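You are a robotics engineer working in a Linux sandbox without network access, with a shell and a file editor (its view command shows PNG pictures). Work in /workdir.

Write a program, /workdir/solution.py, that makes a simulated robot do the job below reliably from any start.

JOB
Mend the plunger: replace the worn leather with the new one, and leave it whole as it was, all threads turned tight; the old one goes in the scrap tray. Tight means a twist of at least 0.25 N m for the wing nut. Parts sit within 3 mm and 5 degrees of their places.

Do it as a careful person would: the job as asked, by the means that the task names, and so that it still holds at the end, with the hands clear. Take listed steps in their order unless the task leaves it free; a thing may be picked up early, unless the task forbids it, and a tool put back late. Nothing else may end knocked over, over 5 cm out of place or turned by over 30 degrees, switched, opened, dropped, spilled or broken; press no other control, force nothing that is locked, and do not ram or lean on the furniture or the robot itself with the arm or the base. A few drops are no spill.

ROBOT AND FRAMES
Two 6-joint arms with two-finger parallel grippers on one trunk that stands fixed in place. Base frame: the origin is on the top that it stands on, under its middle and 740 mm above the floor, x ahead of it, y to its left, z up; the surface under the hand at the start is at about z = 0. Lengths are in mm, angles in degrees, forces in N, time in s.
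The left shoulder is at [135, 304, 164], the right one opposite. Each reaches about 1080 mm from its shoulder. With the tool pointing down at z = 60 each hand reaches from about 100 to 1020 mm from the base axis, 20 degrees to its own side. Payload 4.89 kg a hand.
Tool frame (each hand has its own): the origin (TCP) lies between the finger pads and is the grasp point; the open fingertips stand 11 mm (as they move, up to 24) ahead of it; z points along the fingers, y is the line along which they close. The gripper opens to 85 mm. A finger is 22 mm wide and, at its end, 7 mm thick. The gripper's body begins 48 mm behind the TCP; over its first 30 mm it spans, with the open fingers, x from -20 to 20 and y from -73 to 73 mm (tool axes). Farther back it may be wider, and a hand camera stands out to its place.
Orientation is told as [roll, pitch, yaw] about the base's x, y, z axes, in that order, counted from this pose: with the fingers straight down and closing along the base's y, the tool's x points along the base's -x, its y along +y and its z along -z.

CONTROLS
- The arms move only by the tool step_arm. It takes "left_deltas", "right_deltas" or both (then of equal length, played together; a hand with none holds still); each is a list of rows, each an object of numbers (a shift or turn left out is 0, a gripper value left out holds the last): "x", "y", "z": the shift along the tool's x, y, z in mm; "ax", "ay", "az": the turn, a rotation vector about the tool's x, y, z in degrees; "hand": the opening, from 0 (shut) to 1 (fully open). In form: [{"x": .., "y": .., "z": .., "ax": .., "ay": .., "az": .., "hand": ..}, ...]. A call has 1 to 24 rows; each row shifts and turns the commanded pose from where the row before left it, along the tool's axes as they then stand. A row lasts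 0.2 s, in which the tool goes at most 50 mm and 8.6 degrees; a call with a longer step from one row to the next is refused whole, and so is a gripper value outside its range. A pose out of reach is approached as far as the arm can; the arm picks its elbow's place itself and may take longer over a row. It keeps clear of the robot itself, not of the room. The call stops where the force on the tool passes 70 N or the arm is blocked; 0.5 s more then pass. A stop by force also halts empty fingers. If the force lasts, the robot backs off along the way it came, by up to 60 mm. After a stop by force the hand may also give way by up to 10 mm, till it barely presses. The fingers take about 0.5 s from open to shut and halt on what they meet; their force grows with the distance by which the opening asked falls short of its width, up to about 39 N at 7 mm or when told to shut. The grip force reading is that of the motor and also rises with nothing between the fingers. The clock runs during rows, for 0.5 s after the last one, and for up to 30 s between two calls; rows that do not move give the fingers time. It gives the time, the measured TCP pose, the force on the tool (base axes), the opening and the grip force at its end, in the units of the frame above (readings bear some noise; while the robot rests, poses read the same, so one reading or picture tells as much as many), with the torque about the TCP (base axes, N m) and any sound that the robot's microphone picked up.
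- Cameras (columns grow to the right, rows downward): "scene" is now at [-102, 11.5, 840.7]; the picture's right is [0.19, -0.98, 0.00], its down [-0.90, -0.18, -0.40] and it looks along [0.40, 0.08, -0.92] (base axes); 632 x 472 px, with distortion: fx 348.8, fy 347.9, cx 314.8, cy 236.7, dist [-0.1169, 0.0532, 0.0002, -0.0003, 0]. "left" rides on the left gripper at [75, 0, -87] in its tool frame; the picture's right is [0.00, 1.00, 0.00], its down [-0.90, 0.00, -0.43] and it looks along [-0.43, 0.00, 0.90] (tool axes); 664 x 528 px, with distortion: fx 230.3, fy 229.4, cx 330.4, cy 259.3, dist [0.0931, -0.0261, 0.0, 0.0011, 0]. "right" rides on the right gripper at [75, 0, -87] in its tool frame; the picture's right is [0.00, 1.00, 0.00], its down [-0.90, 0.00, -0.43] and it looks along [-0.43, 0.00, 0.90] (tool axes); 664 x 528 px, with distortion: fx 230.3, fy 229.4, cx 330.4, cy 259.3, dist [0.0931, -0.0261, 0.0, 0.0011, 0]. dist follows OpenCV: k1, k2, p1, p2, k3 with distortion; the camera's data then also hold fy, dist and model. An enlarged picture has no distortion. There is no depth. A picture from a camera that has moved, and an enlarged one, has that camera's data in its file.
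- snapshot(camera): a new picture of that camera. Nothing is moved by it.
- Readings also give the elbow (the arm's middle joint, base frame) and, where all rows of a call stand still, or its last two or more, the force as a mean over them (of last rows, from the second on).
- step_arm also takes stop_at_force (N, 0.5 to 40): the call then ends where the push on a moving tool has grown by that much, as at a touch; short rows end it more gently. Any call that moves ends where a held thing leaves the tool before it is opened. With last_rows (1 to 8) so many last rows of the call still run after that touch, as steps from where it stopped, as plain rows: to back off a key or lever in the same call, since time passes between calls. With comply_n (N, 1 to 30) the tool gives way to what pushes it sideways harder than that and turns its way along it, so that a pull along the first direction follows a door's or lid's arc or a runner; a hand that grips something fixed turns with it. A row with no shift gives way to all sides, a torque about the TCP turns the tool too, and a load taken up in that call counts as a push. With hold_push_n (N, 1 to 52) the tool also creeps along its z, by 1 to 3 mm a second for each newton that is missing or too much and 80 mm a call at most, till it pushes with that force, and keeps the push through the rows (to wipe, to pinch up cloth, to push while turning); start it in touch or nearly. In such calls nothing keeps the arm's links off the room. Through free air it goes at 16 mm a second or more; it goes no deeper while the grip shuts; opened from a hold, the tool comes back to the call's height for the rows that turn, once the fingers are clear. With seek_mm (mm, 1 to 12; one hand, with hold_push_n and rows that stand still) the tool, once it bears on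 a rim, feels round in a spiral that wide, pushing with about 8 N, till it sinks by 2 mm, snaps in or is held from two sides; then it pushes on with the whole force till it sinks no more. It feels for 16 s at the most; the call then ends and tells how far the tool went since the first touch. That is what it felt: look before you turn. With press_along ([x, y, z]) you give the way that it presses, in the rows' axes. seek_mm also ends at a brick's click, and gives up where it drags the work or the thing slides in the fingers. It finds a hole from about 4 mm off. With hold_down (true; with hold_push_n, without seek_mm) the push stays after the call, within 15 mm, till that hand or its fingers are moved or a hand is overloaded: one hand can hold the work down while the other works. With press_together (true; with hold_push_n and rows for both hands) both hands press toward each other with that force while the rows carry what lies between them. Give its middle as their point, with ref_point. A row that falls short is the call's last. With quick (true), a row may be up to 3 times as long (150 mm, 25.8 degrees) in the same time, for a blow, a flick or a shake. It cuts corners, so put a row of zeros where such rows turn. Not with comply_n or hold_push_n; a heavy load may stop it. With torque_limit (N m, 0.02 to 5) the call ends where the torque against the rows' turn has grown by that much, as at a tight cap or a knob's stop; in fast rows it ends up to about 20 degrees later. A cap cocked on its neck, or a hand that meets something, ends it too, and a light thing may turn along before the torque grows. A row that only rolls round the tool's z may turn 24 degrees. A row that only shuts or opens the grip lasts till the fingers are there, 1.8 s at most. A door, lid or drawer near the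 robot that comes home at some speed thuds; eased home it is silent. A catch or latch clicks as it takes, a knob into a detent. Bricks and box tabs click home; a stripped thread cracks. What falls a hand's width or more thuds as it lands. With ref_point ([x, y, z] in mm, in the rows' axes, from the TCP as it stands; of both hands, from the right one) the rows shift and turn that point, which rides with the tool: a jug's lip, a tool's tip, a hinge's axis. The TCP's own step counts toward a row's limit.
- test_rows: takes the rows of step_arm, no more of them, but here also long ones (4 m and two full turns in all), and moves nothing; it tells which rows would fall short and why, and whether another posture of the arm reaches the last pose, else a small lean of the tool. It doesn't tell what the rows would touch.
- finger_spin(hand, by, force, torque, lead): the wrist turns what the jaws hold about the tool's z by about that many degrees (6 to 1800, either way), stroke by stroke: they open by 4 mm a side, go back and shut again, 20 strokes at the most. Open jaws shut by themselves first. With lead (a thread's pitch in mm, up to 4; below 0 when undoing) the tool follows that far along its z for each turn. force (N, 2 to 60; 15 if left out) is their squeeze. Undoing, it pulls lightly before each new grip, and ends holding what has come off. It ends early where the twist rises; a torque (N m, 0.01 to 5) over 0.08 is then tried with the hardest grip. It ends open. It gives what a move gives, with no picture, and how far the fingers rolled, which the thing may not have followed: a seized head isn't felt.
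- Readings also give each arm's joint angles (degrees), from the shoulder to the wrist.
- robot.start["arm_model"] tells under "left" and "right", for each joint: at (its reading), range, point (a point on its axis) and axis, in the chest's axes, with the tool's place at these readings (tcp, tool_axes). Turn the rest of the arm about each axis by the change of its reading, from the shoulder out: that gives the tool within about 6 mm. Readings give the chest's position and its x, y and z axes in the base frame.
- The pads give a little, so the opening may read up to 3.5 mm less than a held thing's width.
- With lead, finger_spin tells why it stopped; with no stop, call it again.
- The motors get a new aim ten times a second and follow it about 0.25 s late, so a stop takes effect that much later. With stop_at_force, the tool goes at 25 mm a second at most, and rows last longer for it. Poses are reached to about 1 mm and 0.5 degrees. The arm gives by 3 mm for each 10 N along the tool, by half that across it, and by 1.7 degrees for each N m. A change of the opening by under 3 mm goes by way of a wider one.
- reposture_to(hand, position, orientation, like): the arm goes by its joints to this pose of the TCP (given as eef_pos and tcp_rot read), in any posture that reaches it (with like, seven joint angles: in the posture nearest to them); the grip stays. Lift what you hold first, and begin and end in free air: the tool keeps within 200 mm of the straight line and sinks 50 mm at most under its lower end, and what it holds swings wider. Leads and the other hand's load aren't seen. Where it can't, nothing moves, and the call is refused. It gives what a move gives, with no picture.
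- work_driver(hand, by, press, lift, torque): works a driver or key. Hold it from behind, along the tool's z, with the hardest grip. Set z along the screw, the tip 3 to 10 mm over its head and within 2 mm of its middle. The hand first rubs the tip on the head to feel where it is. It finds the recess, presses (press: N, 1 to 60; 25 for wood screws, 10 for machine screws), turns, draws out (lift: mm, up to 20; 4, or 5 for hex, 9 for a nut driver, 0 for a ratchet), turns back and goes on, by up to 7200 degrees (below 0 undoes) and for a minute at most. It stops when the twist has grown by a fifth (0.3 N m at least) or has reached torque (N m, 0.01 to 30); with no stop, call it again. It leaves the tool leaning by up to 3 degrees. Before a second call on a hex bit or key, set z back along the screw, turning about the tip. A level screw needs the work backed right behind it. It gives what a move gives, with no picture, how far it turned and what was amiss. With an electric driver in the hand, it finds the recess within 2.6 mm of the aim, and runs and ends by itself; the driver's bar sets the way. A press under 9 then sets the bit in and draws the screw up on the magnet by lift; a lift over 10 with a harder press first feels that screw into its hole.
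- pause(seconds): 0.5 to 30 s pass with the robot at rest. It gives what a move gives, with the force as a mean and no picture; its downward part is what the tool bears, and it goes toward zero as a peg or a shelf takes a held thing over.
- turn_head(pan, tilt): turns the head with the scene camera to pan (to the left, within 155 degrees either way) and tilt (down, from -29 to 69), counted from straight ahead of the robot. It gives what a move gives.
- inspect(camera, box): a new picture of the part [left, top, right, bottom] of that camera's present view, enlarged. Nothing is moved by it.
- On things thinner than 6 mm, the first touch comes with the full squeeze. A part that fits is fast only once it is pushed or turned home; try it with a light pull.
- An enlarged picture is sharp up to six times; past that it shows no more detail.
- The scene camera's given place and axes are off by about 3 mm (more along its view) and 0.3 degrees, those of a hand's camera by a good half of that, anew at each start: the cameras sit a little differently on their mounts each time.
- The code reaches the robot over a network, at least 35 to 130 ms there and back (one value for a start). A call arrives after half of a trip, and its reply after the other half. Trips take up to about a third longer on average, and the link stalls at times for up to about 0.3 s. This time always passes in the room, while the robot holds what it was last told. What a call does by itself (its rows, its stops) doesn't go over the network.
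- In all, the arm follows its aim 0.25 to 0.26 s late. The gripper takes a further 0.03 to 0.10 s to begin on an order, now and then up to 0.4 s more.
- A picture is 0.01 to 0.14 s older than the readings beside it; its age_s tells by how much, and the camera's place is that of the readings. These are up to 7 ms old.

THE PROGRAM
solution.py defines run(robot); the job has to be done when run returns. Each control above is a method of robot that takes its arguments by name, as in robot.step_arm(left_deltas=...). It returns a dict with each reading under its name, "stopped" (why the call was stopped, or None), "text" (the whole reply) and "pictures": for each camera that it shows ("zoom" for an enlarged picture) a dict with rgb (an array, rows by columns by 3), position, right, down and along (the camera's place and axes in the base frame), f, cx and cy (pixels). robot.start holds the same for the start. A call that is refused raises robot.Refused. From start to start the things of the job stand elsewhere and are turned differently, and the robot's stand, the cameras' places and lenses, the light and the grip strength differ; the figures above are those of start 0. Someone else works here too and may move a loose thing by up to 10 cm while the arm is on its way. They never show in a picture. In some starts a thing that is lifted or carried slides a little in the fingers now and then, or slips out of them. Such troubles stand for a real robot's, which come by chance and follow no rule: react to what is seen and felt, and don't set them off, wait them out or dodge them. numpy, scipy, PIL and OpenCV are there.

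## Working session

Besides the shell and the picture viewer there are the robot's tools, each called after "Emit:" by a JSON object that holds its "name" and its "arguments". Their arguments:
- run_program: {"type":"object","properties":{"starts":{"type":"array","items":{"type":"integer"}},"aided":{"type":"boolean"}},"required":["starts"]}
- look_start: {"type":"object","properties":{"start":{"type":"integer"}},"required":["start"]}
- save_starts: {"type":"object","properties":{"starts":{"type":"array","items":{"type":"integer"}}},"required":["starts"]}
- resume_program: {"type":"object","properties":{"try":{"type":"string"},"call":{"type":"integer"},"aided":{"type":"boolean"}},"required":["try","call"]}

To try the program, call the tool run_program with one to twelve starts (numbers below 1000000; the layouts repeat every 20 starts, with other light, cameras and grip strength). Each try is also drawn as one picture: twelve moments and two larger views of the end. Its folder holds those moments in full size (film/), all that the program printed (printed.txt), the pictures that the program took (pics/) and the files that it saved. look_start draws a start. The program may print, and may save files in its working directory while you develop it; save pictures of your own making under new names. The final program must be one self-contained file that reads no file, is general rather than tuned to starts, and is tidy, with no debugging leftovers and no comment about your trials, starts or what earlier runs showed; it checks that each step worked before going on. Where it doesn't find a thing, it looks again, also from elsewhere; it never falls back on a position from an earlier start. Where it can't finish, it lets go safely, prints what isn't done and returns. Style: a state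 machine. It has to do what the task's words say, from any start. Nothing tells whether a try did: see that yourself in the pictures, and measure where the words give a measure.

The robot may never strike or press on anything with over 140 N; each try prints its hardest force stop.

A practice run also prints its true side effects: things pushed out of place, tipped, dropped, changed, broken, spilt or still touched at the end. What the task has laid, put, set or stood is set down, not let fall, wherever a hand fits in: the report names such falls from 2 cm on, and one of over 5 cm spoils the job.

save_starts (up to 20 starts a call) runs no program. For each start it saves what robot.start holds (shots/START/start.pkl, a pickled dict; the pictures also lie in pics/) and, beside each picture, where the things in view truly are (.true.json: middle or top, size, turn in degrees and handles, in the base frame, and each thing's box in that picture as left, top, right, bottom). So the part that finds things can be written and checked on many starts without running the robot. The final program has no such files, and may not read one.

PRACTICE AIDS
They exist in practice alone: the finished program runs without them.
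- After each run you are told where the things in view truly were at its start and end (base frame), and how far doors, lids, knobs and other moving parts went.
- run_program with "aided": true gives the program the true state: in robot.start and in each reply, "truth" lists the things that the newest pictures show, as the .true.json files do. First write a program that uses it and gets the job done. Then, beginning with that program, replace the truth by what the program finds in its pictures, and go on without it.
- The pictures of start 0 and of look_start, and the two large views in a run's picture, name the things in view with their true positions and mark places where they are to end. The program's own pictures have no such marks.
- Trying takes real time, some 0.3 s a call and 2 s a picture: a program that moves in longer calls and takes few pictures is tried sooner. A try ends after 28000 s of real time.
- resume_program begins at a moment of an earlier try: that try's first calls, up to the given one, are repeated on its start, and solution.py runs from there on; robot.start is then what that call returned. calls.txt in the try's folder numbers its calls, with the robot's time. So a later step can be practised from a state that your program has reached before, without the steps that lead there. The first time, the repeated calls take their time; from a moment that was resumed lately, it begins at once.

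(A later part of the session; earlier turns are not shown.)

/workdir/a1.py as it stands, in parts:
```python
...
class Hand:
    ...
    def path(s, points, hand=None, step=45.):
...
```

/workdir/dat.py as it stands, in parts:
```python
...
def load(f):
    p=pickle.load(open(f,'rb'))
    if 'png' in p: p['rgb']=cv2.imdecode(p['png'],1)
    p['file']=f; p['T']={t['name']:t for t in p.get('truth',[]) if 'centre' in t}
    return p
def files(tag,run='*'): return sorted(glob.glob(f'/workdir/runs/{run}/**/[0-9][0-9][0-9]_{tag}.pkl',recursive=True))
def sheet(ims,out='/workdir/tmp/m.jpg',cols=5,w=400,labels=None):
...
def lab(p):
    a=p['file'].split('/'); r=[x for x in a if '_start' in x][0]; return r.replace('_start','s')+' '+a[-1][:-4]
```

```bash
cd /workdir; cat a1.py; cat dat.py
```

```text
import numpy as np, cv2, pickle, os
from scipy.spatial.transform import Rotation as Rot
R0 = np.diag([-1.0, 1.0, -1.0])
def tool_axes(rpy): return Rot.from_euler('xyz', rpy, degrees=True).as_matrix() @ R0
def wrap(a, period=360.0): return (a + period / 2) % period - period / 2
class Lost(Exception): pass
class Hand:
    def __init__(s, robot, side, shared):
        s.robot, s.side, s.shared = robot, side, shared
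    def read(s, k): return s.shared['reply'][f'{s.side}_{k}']
    pos = property(lambda s: np.array(s.read('eef_pos'), float))
    axes = property(lambda s: tool_axes(s.read('tcp_rot')))
    opening = property(lambda s: s.read('opening'))
    @property
    def yaw(s):
        q = s.read('joint angles'); rough = q[0] - q[6] if s.side == 'right' else q[6] - q[0]
        return rough + wrap(s.read('tcp_rot')[2] - rough)
    def play(s, rows, **kw):
        for i in range(0, len(rows), 24):
            r = s.robot.step_arm(**{s.side + '_deltas': rows[i:i + 24]}, **kw); s.shared['reply'] = r
            if r['stopped']:
                if 'as was asked' not in r['stopped']: print('STOP', r['stopped'])
                return r['stopped']
    def path(s, points, hand=None, step=45.):
        rows = []; p0, y0, Ra = s.pos, s.yaw, s.axes
        for p, y1 in points:
            p = np.array(p, float); y1 = y0 if y1 is None else y1
            n = int(max(1, np.ceil(np.linalg.norm(p - p0) / step), np.ceil(abs(y1 - y0) / 7.5)))
            for i in range(1, n + 1):
                Rb = tool_axes([0, 0, y0 + (y1 - y0) * i / n])
                v = np.r_[Ra.T @ (p - p0) / n, Rot.from_matrix(Ra.T @ Rb).as_rotvec(degrees=True)]
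                rows.append(dict(zip(('x', 'y', 'z', 'ax', 'ay', 'az'), map(float, v)))); Ra = Rb
            p0, y0 = p, y1
        if hand is not None: rows[0]['hand'] = hand / 85.
        return rows
    def go(s, p, yaw=None, hand=None, step=45., fine=0, **kw):
        yaw = s.yaw if yaw is None else yaw
        r = s.play(s.path([(p, yaw)], hand, step), **kw)
        for i in range(fine):
            if r or np.linalg.norm(s.pos - p) < 0.5: break
            r = s.play(s.path([(p, yaw)]), **kw)
        return r
    def spin(s, by, dz=0):
        n = int(np.ceil(abs(by) / 23.))
        return [dict(az=-by / n, z=-dz / n) if dz else dict(az=-by / n) for _ in range(n)]
class Job:
    def __init__(s, robot):
        s.robot = robot; s.shared = {'reply': robot.start}; s.n = 0
        s.R = Hand(robot, 'right', s.shared); s.L = Hand(robot, 'left', s.shared); s.truth = {}
        s.note(robot.start); os.makedirs('data', exist_ok=True)
    def note(s, r):
        for t in r.get('truth', []):
            if 'centre' in t: s.truth[t['name']] = t
    def log(s, tag, name=None):
        h = s.R; r = s.shared['reply']; s.note(r); t = s.truth.get(name); e = ''
        if t: e = f"{name} {t['centre']} y{t['yaw']} t{t['tilt']} rel {np.round(h.axes.T @ (t['centre'] - h.pos), 1)}"
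        x = ' | '.join(l for l in r['text'].split('\n') if not l.startswith(('left', 'right', 'chest', 'head', 'time', 'stop')))
        print(tag, r['time_s'], h.read('eef_pos'), h.read('tcp_rot'), 'F', h.read('wrist_force'), 'Tz', h.read('wrist_torque')[2], 'op', h.opening, h.read('grasp_force'), e, x)
    def shot(s, tag, box=None):
        r = s.robot.snapshot(camera='right') if box is None else s.robot.inspect(camera='right', box=box)
        s.note(r); pic = dict(list(r['pictures'].values())[0]); s.n += 1
        pic['png'] = cv2.imencode('.png', pic.pop('rgb'))[1]
        pic.update(tag=tag, truth=r['truth'], tcp=s.R.pos, rot=s.R.read('tcp_rot'), opening=s.R.opening)
        pickle.dump(pic, open(f'data/{s.n:03d}_{tag}.pkl', 'wb'))
    def xy(s, name): return np.array(s.truth[name]['centre'][:2])
    def near(s, tag): s.shot(tag, [245, 180, 415, 316])
    def inhand(s, tag): s.shot(tag, [250, 235, 410, 363])
    def yaw_for(s, xy):
        d = xy - s.P
        if np.linalg.norm(d) > 150: return 0.
        a = np.degrees(np.arctan2(d[1], d[0])) + 180
        return wrap(a - 50) + 50
    def pick(s, name, grip_z, width, yaw=None):
        h = s.R
        for attempt in range(4):
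            xy = s.xy(name); y = s.yaw_for(xy) if name != 'wing nut' else wrap(s.truth[name]['yaw'] - s.yaw_for(xy), 180) + s.yaw_for(xy)
            if y < -115: y += 180
            if y > 215: y -= 180
            h.go([*h.pos[:2], max(150, h.pos[2])]); h.go([*xy, 150], y, hand=min(85, width + 28)); s.shot('above_' + name, [200, 110, 460, 318])
            if np.linalg.norm(s.xy(name) - xy) > 3: print('MOVED', name, xy, s.xy(name)); continue
            h.go([*xy, grip_z + 45], y); s.near('near_' + name)
            if np.linalg.norm(s.xy(name) - xy) > 3: print('MOVED2', name, xy, s.xy(name)); continue
            if s.truth[name]['tilt'] > 5: raise Lost('tipped ' + name)
            h.go([*xy, grip_z], y, fine=1); h.play([dict(hand=0)]); s.log('grip', name)
            if abs(h.opening - width) < 3: s.inhand('grip_' + name); return
            print('MISSED', name); h.play([dict(hand=min(85, width + 28) / 85)])
        raise Lost('no grip')
    def carry(s, name, points):
        h = s.R
        r = h.play(h.path(points))
        s.log('carry', name)
        if r or h.opening < 10:
            s.robot.pause(seconds=1.5); h.go([*h.pos[:2], 200], hand=85); s.shot('lost_' + name); s.log('LOST', name); return False
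        return True
    def touch(s, depth, force=3, step=2.):
        return s.R.play([dict(z=step)] * int(np.ceil(depth / step)), stop_at_force=force)
    def release(s, name, width, tag):
        h = s.R; p = h.pos
        h.play([dict(hand=min(85, width + 16) / 85)] + h.path([([*p[:2], p[2] + 45], None)])); s.log('released', name); s.near(tag + name)
        h.go([*p[:2], max(150, h.pos[2])])
    def put(s, name, xy, grip_z, width, yaw):
        h = s.R; p = h.pos
        if not s.carry(name, [([*p[:2], 152], None), ([*xy, 152], yaw)]): return False
        s.inhand('held_' + name)
        if not s.carry(name, [([*xy, grip_z + 10], yaw)]): return False
        s.touch(20); s.log('down', name); s.release(name, width, 'put_'); return True
    def spot(s, avoid):
        best = None
        for a in range(0, 360, 15):
            for d in (110, 125):
                q = s.P + d * np.array([np.cos(np.radians(a)), np.sin(np.radians(a))])
                lf = s.truth['leaflet']; n = np.array([-np.sin(np.radians(lf['yaw'])), np.cos(np.radians(lf['yaw']))])
                c = min([np.linalg.norm(q - v) - r for v, r in avoid] + [(lf['centre'][:2] - q) @ n - 110, np.linalg.norm(q) - 110])
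                if best is None or c > best[0]: best = (c, q)
        return np.round(best[1])
    def fit_on(s, name, grip_z, width, yaw):
        h = s.R; p = h.pos
        if not s.carry(name, [([*p[:2], 152], None), ([*s.P, 152], yaw)]): return False
        s.inhand('held_' + name)
        for k in range(4):
            t = s.truth[name]; off = np.array(t['centre'][:2]) - h.pos[:2]
            if np.linalg.norm(off) < 1.5: off = off * 0
            h.go([*(s.P - off), 148], yaw, fine=2); s.log('over', name)
            s.touch(148 - grip_z + 5, 6, 3.); s.log('seated', name)
            if h.pos[2] < grip_z + 4: break
            h.go([*h.pos[:2], 152]); s.inhand('retry_' + name)
        else: raise Lost('no fit')
        s.release(name, width, 'on_'); return True
    def run(s):
        h, L = s.R, s.L
        both = dict(left_deltas=L.path([([*L.pos[:2], 430], None)], step=60 - 10)[:], right_deltas=h.path([([*h.pos[:2], 400], None)]))
        n = max(map(len, both.values()))
        s.shared['reply'] = s.robot.step_arm(**{k: v + [{}] * (n - len(v)) for k, v in both.items()})
        d = L.pos[:2] - [60, 420]; a0 = np.degrees(np.arctan2(d[1], d[0]))
        L.play(L.path([([60 + 430 * np.cos(np.radians(a)), 420 + 430 * np.sin(np.radians(a)), 430], (a - a0) * 0.6) for a in np.linspace(a0, 135, 10)[1:]]))
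        print('left', L.pos, L.read('joint angles'), L.read('elbow'))
        h.go([280, 50, 400], 0, hand=0); h.go([280, 50, 330], 0); s.shot('survey')
        s.P = s.xy('worn leather'); P = s.P
        h.go([*P, 330], 0); h.go([*P, 230], 0, hand=53); s.shot('plunger_high'); h.go([*P, 170], 0)
        for y in (0, 90, 180, -90):
            h.play(h.spin(y - h.yaw)) if abs(y - h.yaw) > 1 else None
            s.shot('cal', [240, 150, 420, 294])
        y0 = -90
        for k in range(18):
            z = 120.9 + 0.625 * k
            if k == 0: h.go([*P, 140], y0); s.near('near_nut_on')
            h.go([*P, z], y0, fine=1 if k == 0 else 0)
            r = h.play([dict(hand=0)] + h.spin(180, 0.625) + [dict(z=-2.5), {}, {}])
            free = h.pos[2] > z + 2.0
            if k < 1 or k > 10 or r or free: s.log('undo%d' % k, 'wing nut')
            if free: break
            h.play([dict(z=2.5), dict(hand=53 / 85)] + h.spin(-180))
        s.inhand('grip_wing nut')
        tray = s.xy('scrap tray'); avoid = [(tray, 110), (s.xy('new leather'), 45)]
        q1 = s.spot(avoid); q2 = s.spot(avoid + [(q1, 40)]); print('spots', P, q1, q2)
        s.put('wing nut', q1, 26.5, 17, s.yaw_for(q1))
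        h.go([*h.pos[:2], 150]); h.go([*P, 150], 0, hand=50); s.near('stack_follower'); h.go([*P, 106.2], 0, fine=1); h.play([dict(hand=0)]); s.log('grip', 'follower'); s.inhand('grip_follower')
        s.put('follower', q2, 38.3, 26.5, s.yaw_for(q2))
        h.go([*P, 150], 0, hand=78); s.near('stack_worn'); h.go([*P, 85], 0, fine=1); h.play([dict(hand=0)]); s.log('grip', 'worn leather'); s.inhand('grip_worn leather')
        ok = s.carry('worn leather', [([*P, 152], None), ([*tray, 200], 0)]); s.shot('tray')
        while not ok or not s.put('worn leather', s.xy('scrap tray'), 25, 56, 0):
            ok = True
            if np.linalg.norm(s.xy('worn leather') - s.xy('scrap tray')) < 40: break
            s.pick('worn leather', s.truth['worn leather']['centre'][2] + 14, 56)
        h.go([*P, 150], 0); s.near('stack_bare')
        while True:
            s.pick('new leather', 22, 56)
            if s.fit_on('new leather', 86, 56, 0): break
        while True:
            s.pick('follower', 37.5, 26.5)
            if s.fit_on('follower', 105.5, 26.5, 0): break
        while True:
            s.pick('wing nut', 26.3, 17)
            if s.carry('wing nut', [([*h.pos[:2], 152], None), ([*P, 152], None)]): break
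        q = h.read('joint angles'); top = q[0] + 168
        h.play(h.spin(top - h.yaw)); s.inhand('held_wing nut')
        off = s.xy('wing nut') - h.pos[:2]
        if np.linalg.norm(off) < 1.5: off = off * 0
        h.go([*(P - off), 135], top, fine=2); s.log('over', 'wing nut'); s.touch(10, 4, 1.); s.log('touch', 'wing nut')
        h.play([dict(z=1.5), {}, {}]); s.log('push', 'wing nut')
        for i in range(3):
            r = h.play(h.spin(-110, -0.38) + [{}, {}], torque_limit=0.25); s.log('start', 'wing nut')
        z = h.pos[2]
        h.play([dict(z=-4), {}, {}]); s.log('pull', 'wing nut'); s.inhand('started')
        if h.pos[2] > z + 1.2: raise Lost('not threaded')
        h.play([dict(z=2.5)]); zc = z
        for k in range(18):
            y0 = top + 2 - (top + 2 - h.yaw) % 180
            h.play([dict(hand=53 / 85)] + h.spin(y0 - h.yaw)); h.go([*P, zc], y0)
            h.play([dict(hand=0)]); by = top - 180 - h.yaw; zc += by / 360 * 1.25
            r = h.play(h.spin(by, by / 360 * 1.25), torque_limit=0.25)
            if k > 9 or r: s.log('do%d' % k, 'wing nut')
            if r: break
        for i in range(30):
            if h.yaw < top - 330:
                y0 = h.yaw + 200; h.play([dict(hand=53 / 85)] + h.spin(200)); h.go([*P, zc], y0); h.play([dict(hand=0)]); s.log('regrip', 'wing nut')
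            h.play([dict(az=8), {}, {}, {}, {}]); s.log('more', 'wing nut')
            if h.read('wrist_torque')[2] > s.limit or h.opening > 20: break
        s.inhand('tight')
        s.release('wing nut', 37, 'on_')
        h.go([*P, 250], 0); s.shot('end')
    limit = 1.2
def run(robot):
    try: Job(robot).run()
    except Lost as e: print('GAVE UP', e)
import pickle,glob,cv2,numpy as np,os
def load(f):
    p=pickle.load(open(f,'rb'))
    if 'png' in p: p['rgb']=cv2.imdecode(p['png'],1)
    p['file']=f; p['T']={t['name']:t for t in p.get('truth',[]) if 'centre' in t}
    return p
def files(tag,run='*'): return sorted(glob.glob(f'/workdir/runs/{run}/**/[0-9][0-9][0-9]_{tag}.pkl',recursive=True))
def sheet(ims,out='/workdir/tmp/m.jpg',cols=5,w=400,labels=None):
    L=[]
    for i,im in enumerate(ims):
        if im.ndim==2: im=np.dstack([im]*3)
        h=int(w*ims[0].shape[0]/ims[0].shape[1]); im=cv2.resize(np.ascontiguousarray(im[:,:,::-1]),(w,h),interpolation=cv2.INTER_AREA)
        if labels: cv2.putText(im,labels[i],(4,h-6),0,0.45,(0,255,255),1)
        L.append(im)
    while len(L)%cols: L.append(np.zeros_like(L[0]))
    cv2.imwrite(out,np.vstack([np.hstack(L[i:i+cols]) for i in range(0,len(L),cols)]))
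def lab(p):
    a=p['file'].split('/'); r=[x for x in a if '_start' in x][0]; return r.replace('_start','s')+' '+a[-1][:-4]
```

```bash
cd /workdir; for d in runs/010_* runs/011_*; do echo == $d; grep -nE "MOVED|MISSED|LOST|STOP|GAVE" $d/printed.txt | cut -c1-260; done; ls runs/011_start1; ls runs/011_start1/data
```

```text
== runs/010_start0
41:STOP stopped in row 4 (right hand): the torque grew by the amount asked; the commanded pose is now the measured one
== runs/010_start6
41:STOP stopped in row 7 (right hand): the torque grew by the amount asked; the commanded pose is now the measured one
== runs/011_start1
11:STOP stopped in row 7 (right hand): the held thing left the tool; the commanded pose is now the measured one
13:LOST 136.6 [198.0, 51.1, 201.0] [-0.1, 0.1, -26.9] F [-0.2, 0.3, 0.4] Tz 0.0 op 85.2 0.1 follower [250.0, 0.0, 81.0] y-91.0 t0 rel [-69.7 -21.8 119.9] 
30:GAVE UP no fit
== runs/011_start2
26:MOVED2 follower [295. -54.] [321. -65.]
27:MOVED follower [321. -65.] [343. -74.]
43:STOP stopped in row 4 (right hand): the torque grew by the amount asked; the commanded pose is now the measured one
== runs/011_start3
35:MOVED2 wing nut [168. 171.] [170. 175.]
36:MOVED wing nut [170. 175.] [202. 214.]
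47:STOP stopped in row 4 (right hand): the torque grew by the amount asked; the commanded pose is now the measured one
== runs/011_start4
7:LOST 117.2 [190.0, 211.5, 201.1] [-0.1, -0.3, -29.8] F [-0.5, 0.1, 0.6] Tz 0.0 op 84.7 0.0 wing nut [209.0, 201.0, 11.0] y-30.0 t0 rel [-20.7   0.7 190.2] 
43:STOP stopped in row 4 (right hand): the torque grew by the amount asked; the commanded pose is now the measured one
== runs/011_start5
48:STOP stopped in row 7 (right hand): the torque grew by the amount asked; the commanded pose is now the measured one
== runs/011_start7
38:GAVE UP no fit
== runs/011_start8
41:STOP stopped in row 3 (right hand): the torque grew by the amount asked; the commanded pose is now the measured one
== runs/011_start9
43:STOP stopped in row 4 (right hand): the torque grew by the amount asked; the commanded pose is now the measured one
calls.txt
data
film
film.png
pics
printed.txt
solution.py
001_survey.pkl
002_plunger_high.pkl
003_cal.pkl
004_cal.pkl
005_cal.pkl
006_cal.pkl
007_near_nut_on.pkl
008_grip_wing nut.pkl
009_held_wing nut.pkl
010_put_wing nut.pkl
011_stack_follower.pkl
012_grip_follower.pkl
013_lost_follower.pkl
014_stack_worn.pkl
015_grip_worn leather.pkl
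016_tray.pkl
017_held_worn leather.pkl
018_put_worn leather.pkl
019_stack_bare.pkl
020_above_new leather.pkl
021_near_new leather.pkl
022_grip_new leather.pkl
023_held_new leather.pkl
024_retry_new leather.pkl
025_retry_new leather.pkl
026_retry_new leather.pkl
027_retry_new leather.pkl
```

```bash
cd /workdir; cut -c1-250 runs/011_start1/printed.txt
```

```text
left [-242.7  723.8  427.7] [-153.1, -10.0, 0.0, 87.1, 76.9, 90.0, -63.9] [127.7, 390.2, 585.2]
undo0 27.7 [250.1, -0.5, 122.5] [0.1, 0.1, 90.3] F [1.1, -4.2, -0.9] Tz -0.05 op 16.8 34.9 wing nut [250.0, 0.0, 106.0] y90.0 t0 rel [-0.5  0.1 16.5] 
undo11 106.0 [250.2, 0.2, 128.8] [0.2, -0.4, 90.1] F [-1.6, -1.7, -5.0] Tz -0.02 op 15.9 35.3 wing nut [250.0, 0.0, 113.0] y-112.0 t0 rel [ 0.3  0.1 15.8] 
undo12 113.0 [249.9, 0.5, 131.7] [0.1, 0.0, 90.4] F [0.6, -0.5, -1.4] Tz 0.02 op 15.7 34.9 wing nut [250.0, 0.0, 116.0] y68.0 t0 rel [ 0.5 -0.1 15.7] 
spots [250.   0.] [360.   0.] [162.  88.]
carry 116.4 [360.3, -0.2, 151.8] [0.1, 0.1, 180.0] F [0.2, 0.6, -0.7] Tz 0.0 op 15.7 34.8 wing nut [361.0, 0.0, 136.0] y158.0 t0 rel [ 0.7 -0.2 15.8] 
carry 117.8 [361.4, 1.0, 36.3] [0.0, 0.1, 179.9] F [-0.2, -0.1, 0.1] Tz -0.01 op 15.7 34.8 wing nut [362.0, 1.0, 21.0] y158.0 t0 rel [ 0.6 -0.  15.3] 
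down 119.8 [360.0, 0.1, 26.4] [0.0, 0.0, 179.9] F [0.1, -0.1, 0.7] Tz 0.0 op 15.7 35.0 wing nut [361.0, 0.0, 11.0] y158.0 t0 rel [ 1.   0.1 15.4] 
released 121.2 [359.8, -0.2, 71.1] [0.0, 0.1, 179.9] F [0.2, -0.4, 0.3] Tz 0.02 op 32.8 0.2 wing nut [360.0, 0.0, 11.0] y158.0 t0 rel [ 0.1 -0.2 60.1] 
grip 131.4 [250.2, -0.6, 106.7] [-0.3, -0.3, -0.2] F [0.2, 1.4, 0.6] Tz -0.02 op 26.8 34.8 follower [250.0, -1.0, 81.0] y-90.0 t0 rel [ 0.3 -0.3 25.7] 
STOP stopped in row 7 (right hand): the held thing left the tool; the commanded pose is now the measured one
carry 133.5 [197.9, 52.1, 154.9] [0.1, 0.0, -27.0] F [0.0, 0.3, 0.1] Tz 0.02 op 0.0 26.8 follower [250.0, 0.0, 81.0] y-91.0 t0 rel [-70.1 -22.9  73.9] 
LOST 136.6 [198.0, 51.1, 201.0] [-0.1, 0.1, -26.9] F [-0.2, 0.3, 0.4] Tz 0.0 op 85.2 0.1 follower [250.0, 0.0, 81.0] y-91.0 t0 rel [-69.7 -21.8 119.9] 
grip 141.7 [251.1, 0.3, 84.5] [-0.1, -0.1, 0.0] F [-0.2, -0.2, -0.2] Tz -0.03 op 55.9 35.2 worn leather [250.0, 0.0, 72.0] y-90.0 t0 rel [ 1.1 -0.3 12.5] 
carry 143.7 [176.7, -137.4, 198.8] [0.2, 0.0, 0.1] F [0.3, -0.2, -0.7] Tz -0.02 op 55.9 34.5 worn leather [175.0, -138.0, 186.0] y-90.0 t0 rel [ 1.7 -0.6 12.8] 
carry 145.1 [178.0, -136.2, 152.6] [0.2, 0.0, 0.1] F [-0.6, -0.4, -0.9] Tz 0.04 op 55.9 34.6 worn leather [177.0, -136.0, 140.0] y-90.0 t0 rel [ 1.   0.2 12.6] 
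carry 146.4 [178.4, -136.4, 34.6] [-0.2, -0.3, 0.1] F [0.0, 1.2, -1.6] Tz -0.03 op 55.9 35.0 worn leather [177.0, -136.0, 22.0] y-90.0 t0 rel [ 1.5  0.4 12.6] 
down 148.4 [178.6, -135.0, 24.8] [-0.1, -0.2, 0.1] F [0.7, -0.2, -0.5] Tz 0.02 op 55.9 34.8 worn leather [177.0, -135.0, 12.0] y-90.0 t0 rel [ 1.6  0.  12.8] 
released 149.8 [177.3, -134.7, 70.5] [0.1, 0.3, -0.4] F [0.1, -0.6, -0.2] Tz -0.02 op 72.7 0.1 worn leather [177.0, -135.0, 12.0] y-90.0 t0 rel [-0.  -0.4 58.5] 
grip 161.2 [264.6, 137.9, 21.9] [-0.3, 0.4, -95.9] F [0.7, 0.5, 0.6] Tz 0.04 op 56.0 35.1 new leather [264.0, 137.0, 8.0] y153.0 t0 rel [-1.1 -0.4 13.9] 
carry 165.2 [250.5, 1.1, 153.1] [-0.4, -0.4, 0.2] F [0.4, -0.8, 0.9] Tz -0.01 op 55.3 33.8 new leather [252.0, 1.0, 140.0] y-104.0 t1 rel [-1.4 -0.  13.1] 
over 167.8 [250.4, 0.0, 148.2] [-0.2, -0.2, 0.1] F [0.4, -0.8, 0.6] Tz -0.01 op 55.3 33.0 new leather [251.0, 0.0, 135.0] y-104.0 t1 rel [-0.6  0.  13.2] 
seated 172.7 [250.4, 0.6, 93.0] [-0.2, -0.1, 0.1] F [-0.2, -1.0, 0.9] Tz 0.01 op 55.3 32.7 new leather [251.0, 1.0, 80.0] y-103.0 t2 rel [-0.6  0.4 13. ] 
over 176.3 [249.7, 0.9, 148.5] [0.2, 0.2, 0.1] F [0.1, 0.7, -0.2] Tz -0.04 op 55.3 32.7 new leather [250.0, 1.0, 135.0] y-103.0 t2 rel [-0.3  0.1 13.5] 
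seated 180.9 [250.4, 1.8, 94.2] [0.1, 0.2, 0.1] F [0.5, -0.2, 0.6] Tz -0.01 op 55.3 31.8 new leather [251.0, 2.0, 81.0] y-103.0 t2 rel [-0.6  0.2 13.2] 
over 184.5 [249.8, -0.0, 147.9] [0.3, -0.2, -0.4] F [0.3, 1.3, -0.4] Tz -0.04 op 55.3 32.8 new leather [251.0, 0.0, 134.0] y-104.0 t2 rel [-1.2 -0.1 13.9] 
seated 189.1 [250.6, 0.9, 94.0] [0.3, -0.2, -0.4] F [-0.2, -0.3, 0.5] Tz -0.02 op 55.3 32.8 new leather [252.0, 1.0, 80.0] y-104.0 t2 rel [-1.4  0.  14. ] 
over 192.7 [250.0, 0.4, 148.3] [-0.1, 0.2, 0.1] F [-0.6, 0.1, -0.6] Tz 0.04 op 55.3 32.9 new leather [251.0, 0.0, 135.0] y-103.0 t2 rel [-1.  -0.4 13.3] 
seated 197.3 [250.3, 0.5, 93.2] [-0.2, 0.2, 0.1] F [0.3, -1.7, 1.7] Tz -0.01 op 55.3 32.9 new leather [251.0, 1.0, 79.0] y-103.0 t2 rel [-0.8  0.5 14.2] 
GAVE UP no fit
```

```bash
cd /workdir; cut -c1-230 runs/011_start4/printed.txt | sed -n 1,45p; ls runs/011_start4/data | tr '\n' ' '
```

```text
left [-242.5  723.   432.2] [-153.3, -10.1, 0.0, 86.5, 76.4, 89.9, -74.6] [130.7, 390.1, 585.3]
undo0 26.5 [300.0, 149.9, 121.8] [0.0, 0.3, 90.1] F [0.0, 1.0, -5.5] Tz 0.0 op 16.8 30.1 wing nut [300.0, 150.0, 106.0] y90.0 t0 rel [-0.2 -0.  15.8] 
undo11 103.1 [300.0, 150.2, 128.5] [-0.1, -0.3, 90.3] F [0.1, 4.7, -4.3] Tz -0.03 op 15.7 30.6 wing nut [300.0, 150.0, 113.0] y-112.0 t0 rel [ 0.3  0.  15.5] 
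undo12 110.0 [299.6, 150.0, 132.1] [0.1, -0.1, 90.1] F [-0.2, 0.3, 0.4] Tz -0.01 op 15.4 29.7 wing nut [300.0, 150.0, 116.0] y68.0 t0 rel [ 0.  -0.4 16.1] 
spots [300. 150.] [192. 212.] [406. 178.]
carry 114.2 [190.6, 211.6, 151.3] [0.2, 0.2, -29.8] F [-0.3, -0.8, -0.1] Tz 0.02 op 0.0 23.8 wing nut [209.0, 201.0, 11.0] y-30.0 t0 rel [-21.7  -0.5 140.2] heard: thud
LOST 117.2 [190.0, 211.5, 201.1] [-0.1, -0.3, -29.8] F [-0.5, 0.1, 0.6] Tz 0.0 op 84.7 0.0 wing nut [209.0, 201.0, 11.0] y-30.0 t0 rel [-20.7   0.7 190.2] 
grip 122.6 [299.2, 150.2, 105.5] [0.1, 0.3, -0.4] F [-0.5, 0.5, -0.5] Tz -0.01 op 27.1 29.5 follower [300.0, 150.0, 81.0] y-90.0 t0 rel [-0.9 -0.2 24.5] 
carry 129.6 [406.6, 178.3, 152.0] [0.3, 0.0, -165.0] F [0.0, -0.3, -1.0] Tz -0.01 op 27.1 29.5 follower [406.0, 178.0, 127.0] y109.0 t0 rel [-0.7  0.  25. ] 
carry 130.9 [405.2, 177.3, 48.1] [-0.2, 0.1, -165.1] F [0.8, -0.6, -1.3] Tz 0.02 op 27.1 30.2 follower [404.0, 177.0, 23.0] y112.0 t0 rel [-1.3  0.1 25.1] 
down 133.0 [405.8, 179.0, 38.4] [-0.2, 0.1, -165.2] F [0.5, 0.1, -0.5] Tz -0.01 op 27.1 29.9 follower [405.0, 179.0, 13.0] y112.0 t0 rel [-0.8 -0.1 25.4] 
released 134.4 [405.5, 178.6, 83.3] [-0.2, 0.1, -165.2] F [-0.3, 0.6, -0.1] Tz 0.0 op 43.0 0.0 follower [405.0, 179.0, 13.0] y112.0 t0 rel [-0.5 -0.3 70.3] 
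grip 145.3 [299.7, 150.2, 84.9] [0.1, -0.3, 0.2] F [-0.4, 0.4, 0.2] Tz -0.01 op 56.0 30.0 worn leather [300.0, 150.0, 72.0] y-90.0 t0 rel [-0.2 -0.2 12.9] 
carry 147.4 [252.3, -23.5, 200.6] [0.0, 0.2, 0.2] F [0.0, -0.4, 0.0] Tz -0.02 op 56.0 29.4 worn leather [252.0, -24.0, 188.0] y-90.0 t1 rel [ 0.3 -0.5 12.6] 
carry 148.6 [250.9, -24.0, 151.9] [-0.2, -0.1, -0.3] F [-0.5, -0.3, -0.1] Tz 0.01 op 56.0 29.9 worn leather [251.0, -24.0, 139.0] y-90.0 t0 rel [-0.1  0.  12.9] 
carry 149.9 [249.9, -23.8, 35.3] [0.1, -0.2, 0.2] F [-0.4, -0.7, -0.6] Tz 0.02 op 56.0 29.8 worn leather [250.0, -24.0, 23.0] y-90.0 t0 rel [-0.1 -0.2 12.3] 
down 152.0 [250.4, -23.9, 24.7] [0.1, -0.1, 0.2] F [-0.5, -0.6, -0.8] Tz 0.01 op 56.0 29.7 worn leather [251.0, -24.0, 12.0] y-90.0 t0 rel [-0.6 -0.1 12.7] 
released 153.1 [248.9, -23.6, 70.1] [0.1, 0.2, 0.2] F [-0.2, 0.0, 0.2] Tz -0.01 op 72.2 0.1 worn leather [251.0, -23.0, 12.0] y-90.0 t0 rel [-2.3  0.5 58.1] 
grip 163.9 [353.3, 318.3, 21.6] [0.4, -0.1, -0.1] F [-0.9, -0.5, 0.0] Tz -0.02 op 55.3 29.6 new leather [354.0, 318.0, 8.0] y145.0 t0 rel [-0.7 -0.4 13.6] 
carry 166.7 [300.3, 149.7, 152.4] [-0.1, -0.3, -0.1] F [0.0, -0.1, -0.3] Tz -0.03 op 55.3 29.7 new leather [301.0, 150.0, 139.0] y145.0 t1 rel [-0.6  0.3 13.4] 
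over 170.1 [300.1, 150.8, 147.7] [-0.2, 0.2, -0.1] F [0.1, -0.6, -1.0] Tz 0.01 op 55.3 30.3 new leather [301.0, 151.0, 134.0] y145.0 t1 rel [-0.9  0.2 13.7] 
seated 174.8 [299.8, 150.5, 92.6] [0.2, 0.4, -0.1] F [-0.3, -0.6, -0.2] Tz -0.03 op 55.3 29.7 new leather [300.0, 151.0, 79.0] y145.0 t1 rel [-0.3  0.5 13.6] 
over 178.2 [299.7, 150.0, 148.5] [-0.1, -0.2, 0.3] F [0.1, -1.2, -0.6] Tz 0.04 op 55.0 28.7 new leather [301.0, 150.0, 138.0] y146.0 t0 rel [-1.3  0.  10.5] 
seated 183.2 [299.7, 149.5, 90.2] [0.0, 0.0, 0.2] F [0.3, -0.2, -0.6] Tz 0.0 op 55.0 28.4 new leather [301.0, 150.0, 80.0] y146.0 t0 rel [-1.3  0.5 10.2] 
over 186.8 [299.8, 149.8, 148.2] [-0.4, -0.2, 0.1] F [0.4, -0.4, 0.5] Tz 0.01 op 55.0 28.3 new leather [301.0, 150.0, 137.0] y146.0 t1 rel [-1.2  0.3 11.2] 
seated 191.7 [299.5, 149.3, 89.9] [-0.1, -0.1, 0.0] F [-1.0, 0.8, -0.3] Tz -0.01 op 55.0 29.2 new leather [301.0, 150.0, 79.0] y146.0 t0 rel [-1.5  0.7 10.9] 
released 192.9 [299.9, 149.5, 134.7] [-0.1, -0.1, 0.0] F [0.5, 0.3, 0.3] Tz 0.01 op 72.1 0.1 new leather [300.0, 150.0, 72.0] y146.0 t0 rel [ 0.   0.6 62.7] 
grip 205.6 [404.4, 178.9, 37.9] [0.4, 0.1, -165.0] F [-0.4, -0.3, 0.9] Tz -0.02 op 27.0 30.2 follower [405.0, 179.0, 13.0] y112.0 t0 rel [ 0.6 -0.1 24.9] 
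carry 212.9 [299.9, 149.7, 152.7] [0.4, 0.2, 0.1] F [0.5, 0.0, -1.9] Tz 0.01 op 26.3 30.0 follower [299.0, 150.0, 128.0] y-80.0 t0 rel [ 0.8  0.1 24.7] 
over 214.5 [300.1, 149.6, 147.8] [-0.1, 0.1, 0.2] F [0.7, -0.5, -0.9] Tz 0.02 op 26.3 29.8 follower [299.0, 150.0, 123.0] y-80.0 t0 rel [ 1.1  0.4 24.8] 
seated 218.4 [300.5, 150.5, 106.0] [-0.1, 0.1, 0.2] F [-0.3, -0.8, 0.4] Tz 0.05 op 26.3 29.9 follower [300.0, 151.0, 81.0] y-79.0 t0 rel [ 0.5  0.5 25. ] 
released 219.6 [300.3, 149.5, 150.6] [0.0, 0.0, 0.2] F [-0.1, 0.0, -0.3] Tz 0.01 op 42.9 0.0 follower [300.0, 151.0, 81.0] y-79.0 t0 rel [ 0.3  1.5 69.6] 
grip 226.7 [209.0, 200.8, 26.9] [0.2, 0.2, -30.3] F [0.6, 0.0, 0.6] Tz -0.02 op 16.9 29.5 wing nut [208.0, 201.0, 11.0] y-30.0 t0 rel [ 0.9 -0.4 15.9] 
carry 228.6 [299.9, 150.0, 151.9] [-0.1, 0.1, -30.3] F [-0.7, -0.1, 0.0] Tz -0.01 op 16.9 30.3 wing nut [299.0, 150.0, 136.0] y-30.0 t1 rel [ 0.7 -0.4 15.9] 
over 233.0 [299.8, 149.8, 135.2] [0.2, -0.1, -137.4] F [-0.7, 0.2, -0.9] Tz 0.0 op 16.9 30.0 wing nut [300.0, 150.0, 119.0] y-137.0 t0 rel [ 0.3 -0.1 16.2] 
touch 235.3 [299.4, 149.6, 129.0] [0.2, -0.1, -137.4] F [-0.3, -0.6, -0.2] Tz -0.02 op 16.9 29.8 wing nut [300.0, 150.0, 113.0] y-137.0 t0 rel [ 0.7  0.1 16. ] 
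push 236.4 [299.4, 149.6, 128.9] [0.2, -0.1, -137.4] F [-0.5, -0.5, 3.4] Tz 0.01 op 16.9 30.0 wing nut [300.0, 150.0, 113.0] y-137.0 t0 rel [ 0.7  0.1 15.9] 
start 238.4 [299.8, 150.5, 128.6] [0.1, -0.3, 112.6] F [3.6, 5.8, 1.7] Tz 0.05 op 16.9 30.0 wing nut [300.0, 150.0, 113.0] y113.0 t0 rel [ 0.6 -0.  15.6] 
start 240.4 [300.4, 150.1, 128.4] [0.0, -0.2, 2.4] F [3.0, 1.3, 3.0] Tz 0.03 op 16.9 29.9 wing nut [300.0, 150.0, 112.0] y3.0 t0 rel [ 0.5 -0.1 16.4] 
start 242.4 [300.0, 149.5, 128.0] [-0.1, -0.2, -107.4] F [0.2, -0.2, 2.8] Tz 0.05 op 16.9 29.5 wing nut [300.0, 150.0, 112.0] y-107.0 t0 rel [ 0.5 -0.1 16. ] 
pull 243.6 [300.0, 149.5, 128.0] [-0.1, -0.2, -107.2] F [1.4, 1.1, -9.0] Tz -0.04 op 16.9 30.0 wing nut [300.0, 150.0, 112.0] y-107.0 t0 rel [ 0.5 -0.1 16. ] 
do10 318.9 [300.3, 150.3, 121.7] [-0.2, -0.1, 42.5] F [-1.1, -1.0, 2.8] Tz 0.09 op 15.7 29.9 wing nut [300.0, 150.0, 105.0] y-115.0 t0 rel [ 0.5  0.  16.7] 
STOP stopped in row 4 (right hand): the torque grew by the amount asked; the commanded pose is now the measured one
do11 325.0 [299.3, 150.2, 122.0] [-0.3, -0.1, 150.7] F [0.3, 1.1, 0.0] Tz -0.1 op 15.6 30.0 wing nut [300.0, 150.0, 105.0] y173.0 t0 rel [ 0.7 -0.1 17. ] 
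more 326.6 [299.6, 150.2, 121.9] [-0.3, -0.1, 143.2] F [1.2, 0.6, 0.1] Tz 0.15 op 16.3 30.3 wing nut [300.0, 150.0, 105.0] y169.0 t0 rel [ 0.5  0.  16.9] 
001_survey.pkl 002_plunger_high.pkl 003_cal.pkl 004_cal.pkl 005_cal.pkl 006_cal.pkl 007_near_nut_on.pkl 008_grip_wing nut.pkl 009_lost_wing nut.pkl 010_stack_follower.pkl 011_grip_follower.pkl 012_held_follower.pkl 013_put_follower.pkl 014_stack_worn.pkl 015_grip_worn leather.pkl 016_tray.pkl 017_held_worn leather.pkl 018_put_worn leather.pkl 019_stack_bare.pkl 020_above_new leather.pkl 021_near_new leather.pkl 022_grip_new leather.pkl 023_held_new leather.pkl 024_retry_new leather.pkl 025_retry_new leather.pkl 026_on_new leather.pkl 027_above_follower.pkl 028_near_follower.pkl 029_grip_follower.pkl 030_held_follower.pkl 031_on_follower.pkl 032_above_wing nut.pkl 033_near_wing nut.pkl 034_grip_wing nut.pkl 035_held_wing nut.pkl 036_started.pkl 037_tight.pkl 038_on_wing nut.pkl 039_end.pkl 
```

```bash
cd /workdir; cut -c1-230 runs/011_start7/printed.txt | sed -n 4,40p; echo; sed -n 20,32p runs/011_start2/printed.txt | cut -c1-200
```

```text
undo12 113.0 [300.0, 0.4, 131.4] [0.0, 0.1, 90.1] F [0.3, 0.8, -0.1] Tz -0.01 op 16.9 42.7 wing nut [300.0, 1.0, 116.0] y85.0 t0 rel [-0.6 -0.  15.4] 
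spots [300.   0.] [205.  55.] [408.  62.]
carry 117.2 [203.9, 55.2, 152.6] [0.3, 0.0, -29.9] F [-0.3, 0.1, -0.6] Tz -0.01 op 16.9 43.0 wing nut [205.0, 55.0, 137.0] y-35.0 t0 rel [-1.1  0.3 15.6] 
carry 118.5 [204.6, 57.4, 33.1] [-0.3, -0.2, -30.1] F [-0.3, -0.1, -0.7] Tz -0.05 op 16.9 43.0 wing nut [205.0, 57.0, 18.0] y-35.0 t0 rel [-0.5 -0.1 15.1] 
down 120.4 [205.9, 55.0, 26.4] [-0.3, -0.1, -30.1] F [0.4, 0.2, -0.2] Tz 0.01 op 16.9 43.0 wing nut [207.0, 54.0, 11.0] y-35.0 t0 rel [-1.4 -0.2 15.4] 
released 121.8 [205.2, 54.5, 72.8] [0.2, 0.2, -30.2] F [-0.5, -0.7, 0.2] Tz 0.01 op 32.5 0.0 wing nut [207.0, 54.0, 11.0] y-35.0 t0 rel [-2.   0.3 61.8] 
grip 128.1 [299.5, 0.6, 105.1] [-0.1, 0.1, 0.0] F [-0.5, 0.0, 1.1] Tz 0.01 op 26.7 43.1 follower [300.0, 1.0, 81.0] y-90.0 t0 rel [-0.5  0.4 24.1] 
carry 135.4 [407.8, 61.5, 151.8] [0.0, 0.2, -150.4] F [-0.5, 1.1, -1.1] Tz 0.01 op 26.7 42.5 follower [408.0, 61.0, 127.0] y126.0 t0 rel [-0.2  0.5 24.8] 
carry 136.6 [409.3, 62.4, 49.0] [0.0, 0.0, -150.5] F [0.7, 0.0, -1.3] Tz -0.02 op 26.7 43.1 follower [409.0, 62.0, 24.0] y126.0 t0 rel [-0.5  0.2 25. ] 
down 138.6 [408.5, 62.2, 38.4] [0.0, 0.0, -150.5] F [-0.8, -1.0, 1.0] Tz 0.01 op 26.7 43.3 follower [408.0, 62.0, 13.0] y126.0 t0 rel [-0.5 -0.1 25.4] 
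released 139.9 [407.5, 61.0, 83.4] [0.0, 0.1, -150.5] F [-0.3, -0.8, -0.1] Tz 0.01 op 42.4 0.0 follower [408.0, 62.0, 13.0] y126.0 t0 rel [ 0.8 -0.6 70.4] 
grip 151.3 [301.4, 0.0, 84.9] [0.1, 0.0, 0.0] F [0.5, 1.4, -0.8] Tz 0.02 op 56.2 42.8 worn leather [300.0, 0.0, 72.0] y-90.0 t0 rel [ 1.4 -0.  12.9] 
carry 153.2 [374.6, -153.0, 199.7] [-0.1, 0.2, 0.0] F [0.4, -1.1, 0.0] Tz -0.01 op 56.2 42.2 worn leather [373.0, -153.0, 187.0] y-90.0 t1 rel [ 1.6  0.  12.7] 
carry 154.4 [367.7, -152.5, 151.0] [-0.2, 0.1, 0.0] F [0.4, -0.9, 0.0] Tz 0.01 op 56.2 42.7 worn leather [366.0, -153.0, 138.0] y-90.0 t1 rel [ 1.7 -0.5 13. ] 
carry 155.7 [372.2, -150.0, 34.6] [0.4, -0.3, 0.0] F [-0.9, 0.9, -1.1] Tz -0.01 op 56.2 42.7 worn leather [371.0, -150.0, 22.0] y-90.0 t0 rel [ 1.3 -0.1 12.6] 
down 157.8 [371.4, -151.8, 24.7] [0.4, -0.3, 0.0] F [0.1, 0.2, -0.1] Tz -0.02 op 56.2 42.5 worn leather [370.0, -152.0, 12.0] y-90.0 t0 rel [ 1.5 -0.3 12.7] 
released 158.9 [372.2, -151.8, 70.0] [-0.1, 0.1, 0.0] F [0.4, -0.3, 0.0] Tz 0.01 op 72.3 0.0 worn leather [370.0, -152.0, 12.0] y-90.0 t0 rel [ 2.1 -0.1 58. ] 
grip 167.9 [323.9, 173.9, 23.1] [0.3, -0.4, 0.0] F [0.6, -0.2, 0.1] Tz 0.0 op 55.6 42.9 new leather [325.0, 174.0, 8.0] y-163.0 t0 rel [-1.   0.  15.1] 
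carry 170.0 [299.6, -1.5, 152.9] [-0.2, 0.1, 0.0] F [1.0, 0.3, -0.5] Tz 0.0 op 55.6 42.9 new leather [301.0, -1.0, 138.0] y-163.0 t1 rel [-1.4  0.6 14.9] 
over 170.8 [300.4, 0.2, 147.9] [0.2, 0.2, 0.0] F [-0.1, 0.0, 0.3] Tz 0.0 op 55.6 42.5 new leather [301.0, 0.0, 133.0] y-163.0 t1 rel [-0.7 -0.3 14.9] 
seated 175.3 [301.0, 0.4, 96.2] [0.2, 0.1, 0.0] F [-0.6, 0.1, 0.7] Tz 0.02 op 55.6 42.6 new leather [302.0, 1.0, 81.0] y-163.0 t1 rel [-1.   0.5 15.2] 
over 178.9 [298.9, 0.6, 148.1] [-0.2, -0.1, 0.0] F [-0.6, 0.7, -1.0] Tz 0.01 op 55.6 42.5 new leather [300.0, 1.0, 133.0] y-163.0 t1 rel [-1.1  0.5 15.1] 
seated 184.1 [298.4, -0.6, 87.2] [0.2, -0.3, 0.0] F [0.6, 0.5, 0.6] Tz 0.02 op 55.6 42.9 new leather [300.0, -1.0, 72.0] y-163.0 t0 rel [-1.5 -0.5 15.2] 
released 185.3 [297.9, -1.7, 134.9] [-0.2, 0.1, 0.0] F [0.2, -0.5, 0.3] Tz -0.02 op 72.3 0.1 new leather [300.0, -1.0, 72.0] y-163.0 t0 rel [-2.2  0.9 62.9] 
grip 197.8 [407.7, 62.0, 37.8] [0.3, -0.1, -150.4] F [0.5, 1.2, 0.1] Tz 0.02 op 26.7 43.5 follower [408.0, 62.0, 13.0] y126.0 t0 rel [ 0.3  0.  24.8] 
carry 205.2 [299.3, -0.7, 153.2] [0.1, 0.0, 0.0] F [0.1, 0.3, -1.4] Tz 0.03 op 25.9 43.0 follower [299.0, -1.0, 124.0] y-76.0 t0 rel [ 0.3 -0.4 29.2] 
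over 207.6 [300.8, 0.4, 148.9] [0.1, 0.0, 0.1] F [1.6, 0.3, -1.3] Tz 0.0 op 25.9 42.9 follower [301.0, 0.0, 120.0] y-75.0 t0 rel [-0.2 -0.5 28.9] 
seated 211.1 [300.5, -0.6, 110.2] [0.2, 0.0, 0.1] F [-1.4, 0.6, 0.5] Tz 0.03 op 25.9 42.6 follower [300.0, -1.0, 81.0] y-75.0 t0 rel [ 0.5 -0.5 29.2] 
over 214.3 [299.6, -0.6, 148.1] [-0.3, 0.0, 0.1] F [0.4, 0.4, -1.7] Tz 0.0 op 25.9 42.7 follower [299.0, -1.0, 119.0] y-75.0 t0 rel [ 0.6 -0.2 29.1] 
seated 217.7 [300.4, 0.1, 110.2] [0.0, -0.1, 0.1] F [0.1, -0.2, 1.1] Tz -0.01 op 25.9 42.9 follower [300.0, 0.0, 81.0] y-75.0 t0 rel [ 0.5 -0.1 29.2] 
over 220.9 [299.7, 0.0, 148.3] [0.0, 0.2, -0.2] F [0.0, 0.2, -0.6] Tz 0.02 op 25.9 42.6 follower [300.0, 0.0, 119.0] y-76.0 t0 rel [-0.4  0.  29.3] 
seated 224.4 [300.0, 0.5, 110.1] [0.0, 0.2, -0.2] F [0.1, -0.3, 0.6] Tz -0.04 op 25.9 43.0 follower [300.0, 0.0, 81.0] y-76.0 t0 rel [-0.1 -0.5 29.1] 
over 227.6 [299.9, 0.7, 148.8] [0.0, -0.1, -0.1] F [-0.2, -1.1, -1.3] Tz 0.03 op 25.9 42.4 follower [300.0, 1.0, 120.0] y-76.0 t0 rel [-0.   0.3 28.8] 
seated 231.1 [299.7, -0.1, 110.0] [0.0, -0.1, -0.1] F [-0.9, 0.4, 0.5] Tz 0.02 op 25.9 43.0 follower [300.0, 0.0, 81.0] y-76.0 t0 rel [-0.2  0.1 29. ] 
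GAVE UP no fit

released 157.9 [276.2, -271.2, 71.4] [0.1, 0.0, 0.4] F [0.3, 0.2, -0.8] Tz 0.02 op 72.0 0.1 worn leather [277.0, -272.0, 12.0] y-80.0 t0 rel [-0.8 -0.9 59.4] 
grip 168.5 [121.9, 126.1, 22.4] [0.3, -0.1, -58.5] F [0.3, -0.2, 0.3] Tz -0.02 op 56.1 40.2 new leather [122.0, 126.0, 8.0] y6.0 t0 rel [-0.1 -0.  14.4] 
carry 171.4 [201.1, -0.9, 151.6] [0.3, 0.2, -0.1] F [0.3, -0.6, -0.3] Tz 0.0 op 56.1 39.6 new leather [201.0, 0.0, 137.0] y64.0 t0 rel [ 0.1  0.8 14.6] 
over 173.8 [199.4, -0.7, 147.5] [-0.1, -0.3, -0.2] F [0.2, 0.1, 0.3] Tz 0.02 op 56.1 39.8 new leather [199.0, -1.0, 133.0] y64.0 t0 rel [ 0.5 -0.3 14.5] 
seated 178.8 [200.2, -0.6, 86.5] [0.0, -0.2, -0.2] F [-0.1, 0.3, 0.0] Tz 0.03 op 56.1 39.9 new leather [200.0, -1.0, 72.0] y64.0 t0 rel [ 0.2 -0.4 14.5] 
released 180.0 [199.9, -0.9, 131.6] [0.1, -0.3, -0.1] F [-0.1, -0.5, -0.5] Tz -0.01 op 72.6 0.0 new leather [200.0, -1.0, 72.0] y64.0 t0 rel [ 0.2 -0.2 59.6] 
MOVED2 follower [295. -54.] [321. -65.]
MOVED follower [321. -65.] [343. -74.]
grip 198.9 [342.8, -73.3, 37.4] [0.0, -0.3, -0.4] F [0.0, 0.6, 0.2] Tz 0.04 op 26.8 39.4 follower [343.0, -73.0, 13.0] y64.0 t0 rel [-0.1  0.3 24.4] 
carry 201.0 [200.9, -0.3, 153.1] [0.2, -0.1, 0.0] F [-0.3, 0.5, -0.4] Tz 0.0 op 26.8 39.6 follower [201.0, 0.0, 129.0] y64.0 t0 rel [-0.1  0.2 24.1] 
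over 201.8 [200.0, 0.1, 147.9] [-0.2, 0.3, 0.0] F [0.4, -0.6, -0.6] Tz 0.0 op 26.8 39.7 follower [200.0, 0.0, 124.0] y64.0 t1 rel [-0.1 -0.  23.9] 
seated 205.6 [200.0, 0.0, 105.5] [-0.1, 0.2, 0.0] F [0.2, -0.3, -0.2] Tz 0.0 op 26.8 39.6 follower [200.0, 0.0, 81.0] y64.0 t0 rel [-0.1  0.  24.5] 
released 206.7 [198.8, 0.2, 149.9] [0.0, 0.1, 0.0] F [0.2, 0.3, 0.2] Tz 0.0 op 43.3 0.1 follower [200.0, 0.0, 81.0] y64.0 t0 rel [-1.3 -0.2 68.9] 
```

```bash
cd /workdir; cat > /tmp/v.py <<'E'
import sys; sys.path.insert(0,'/workdir')
from dat import *
tag=sys.argv[1]; cols=int(sys.argv[2]); w=int(sys.argv[3]); n=int(sys.argv[4]) if len(sys.argv)>4 else 99; st=int(sys.argv[5]) if len(sys.argv)>5 else 1
fs=[]
for t in tag.split(','): fs+=files(t)[::st][:n]
P=[load(f) for f in fs]
sheet([p['rgb'] for p in P],cols=cols,w=w,labels=[lab(p) for p in P])
E
python /tmp/v.py survey 4 500
```

```text
(no output)
```

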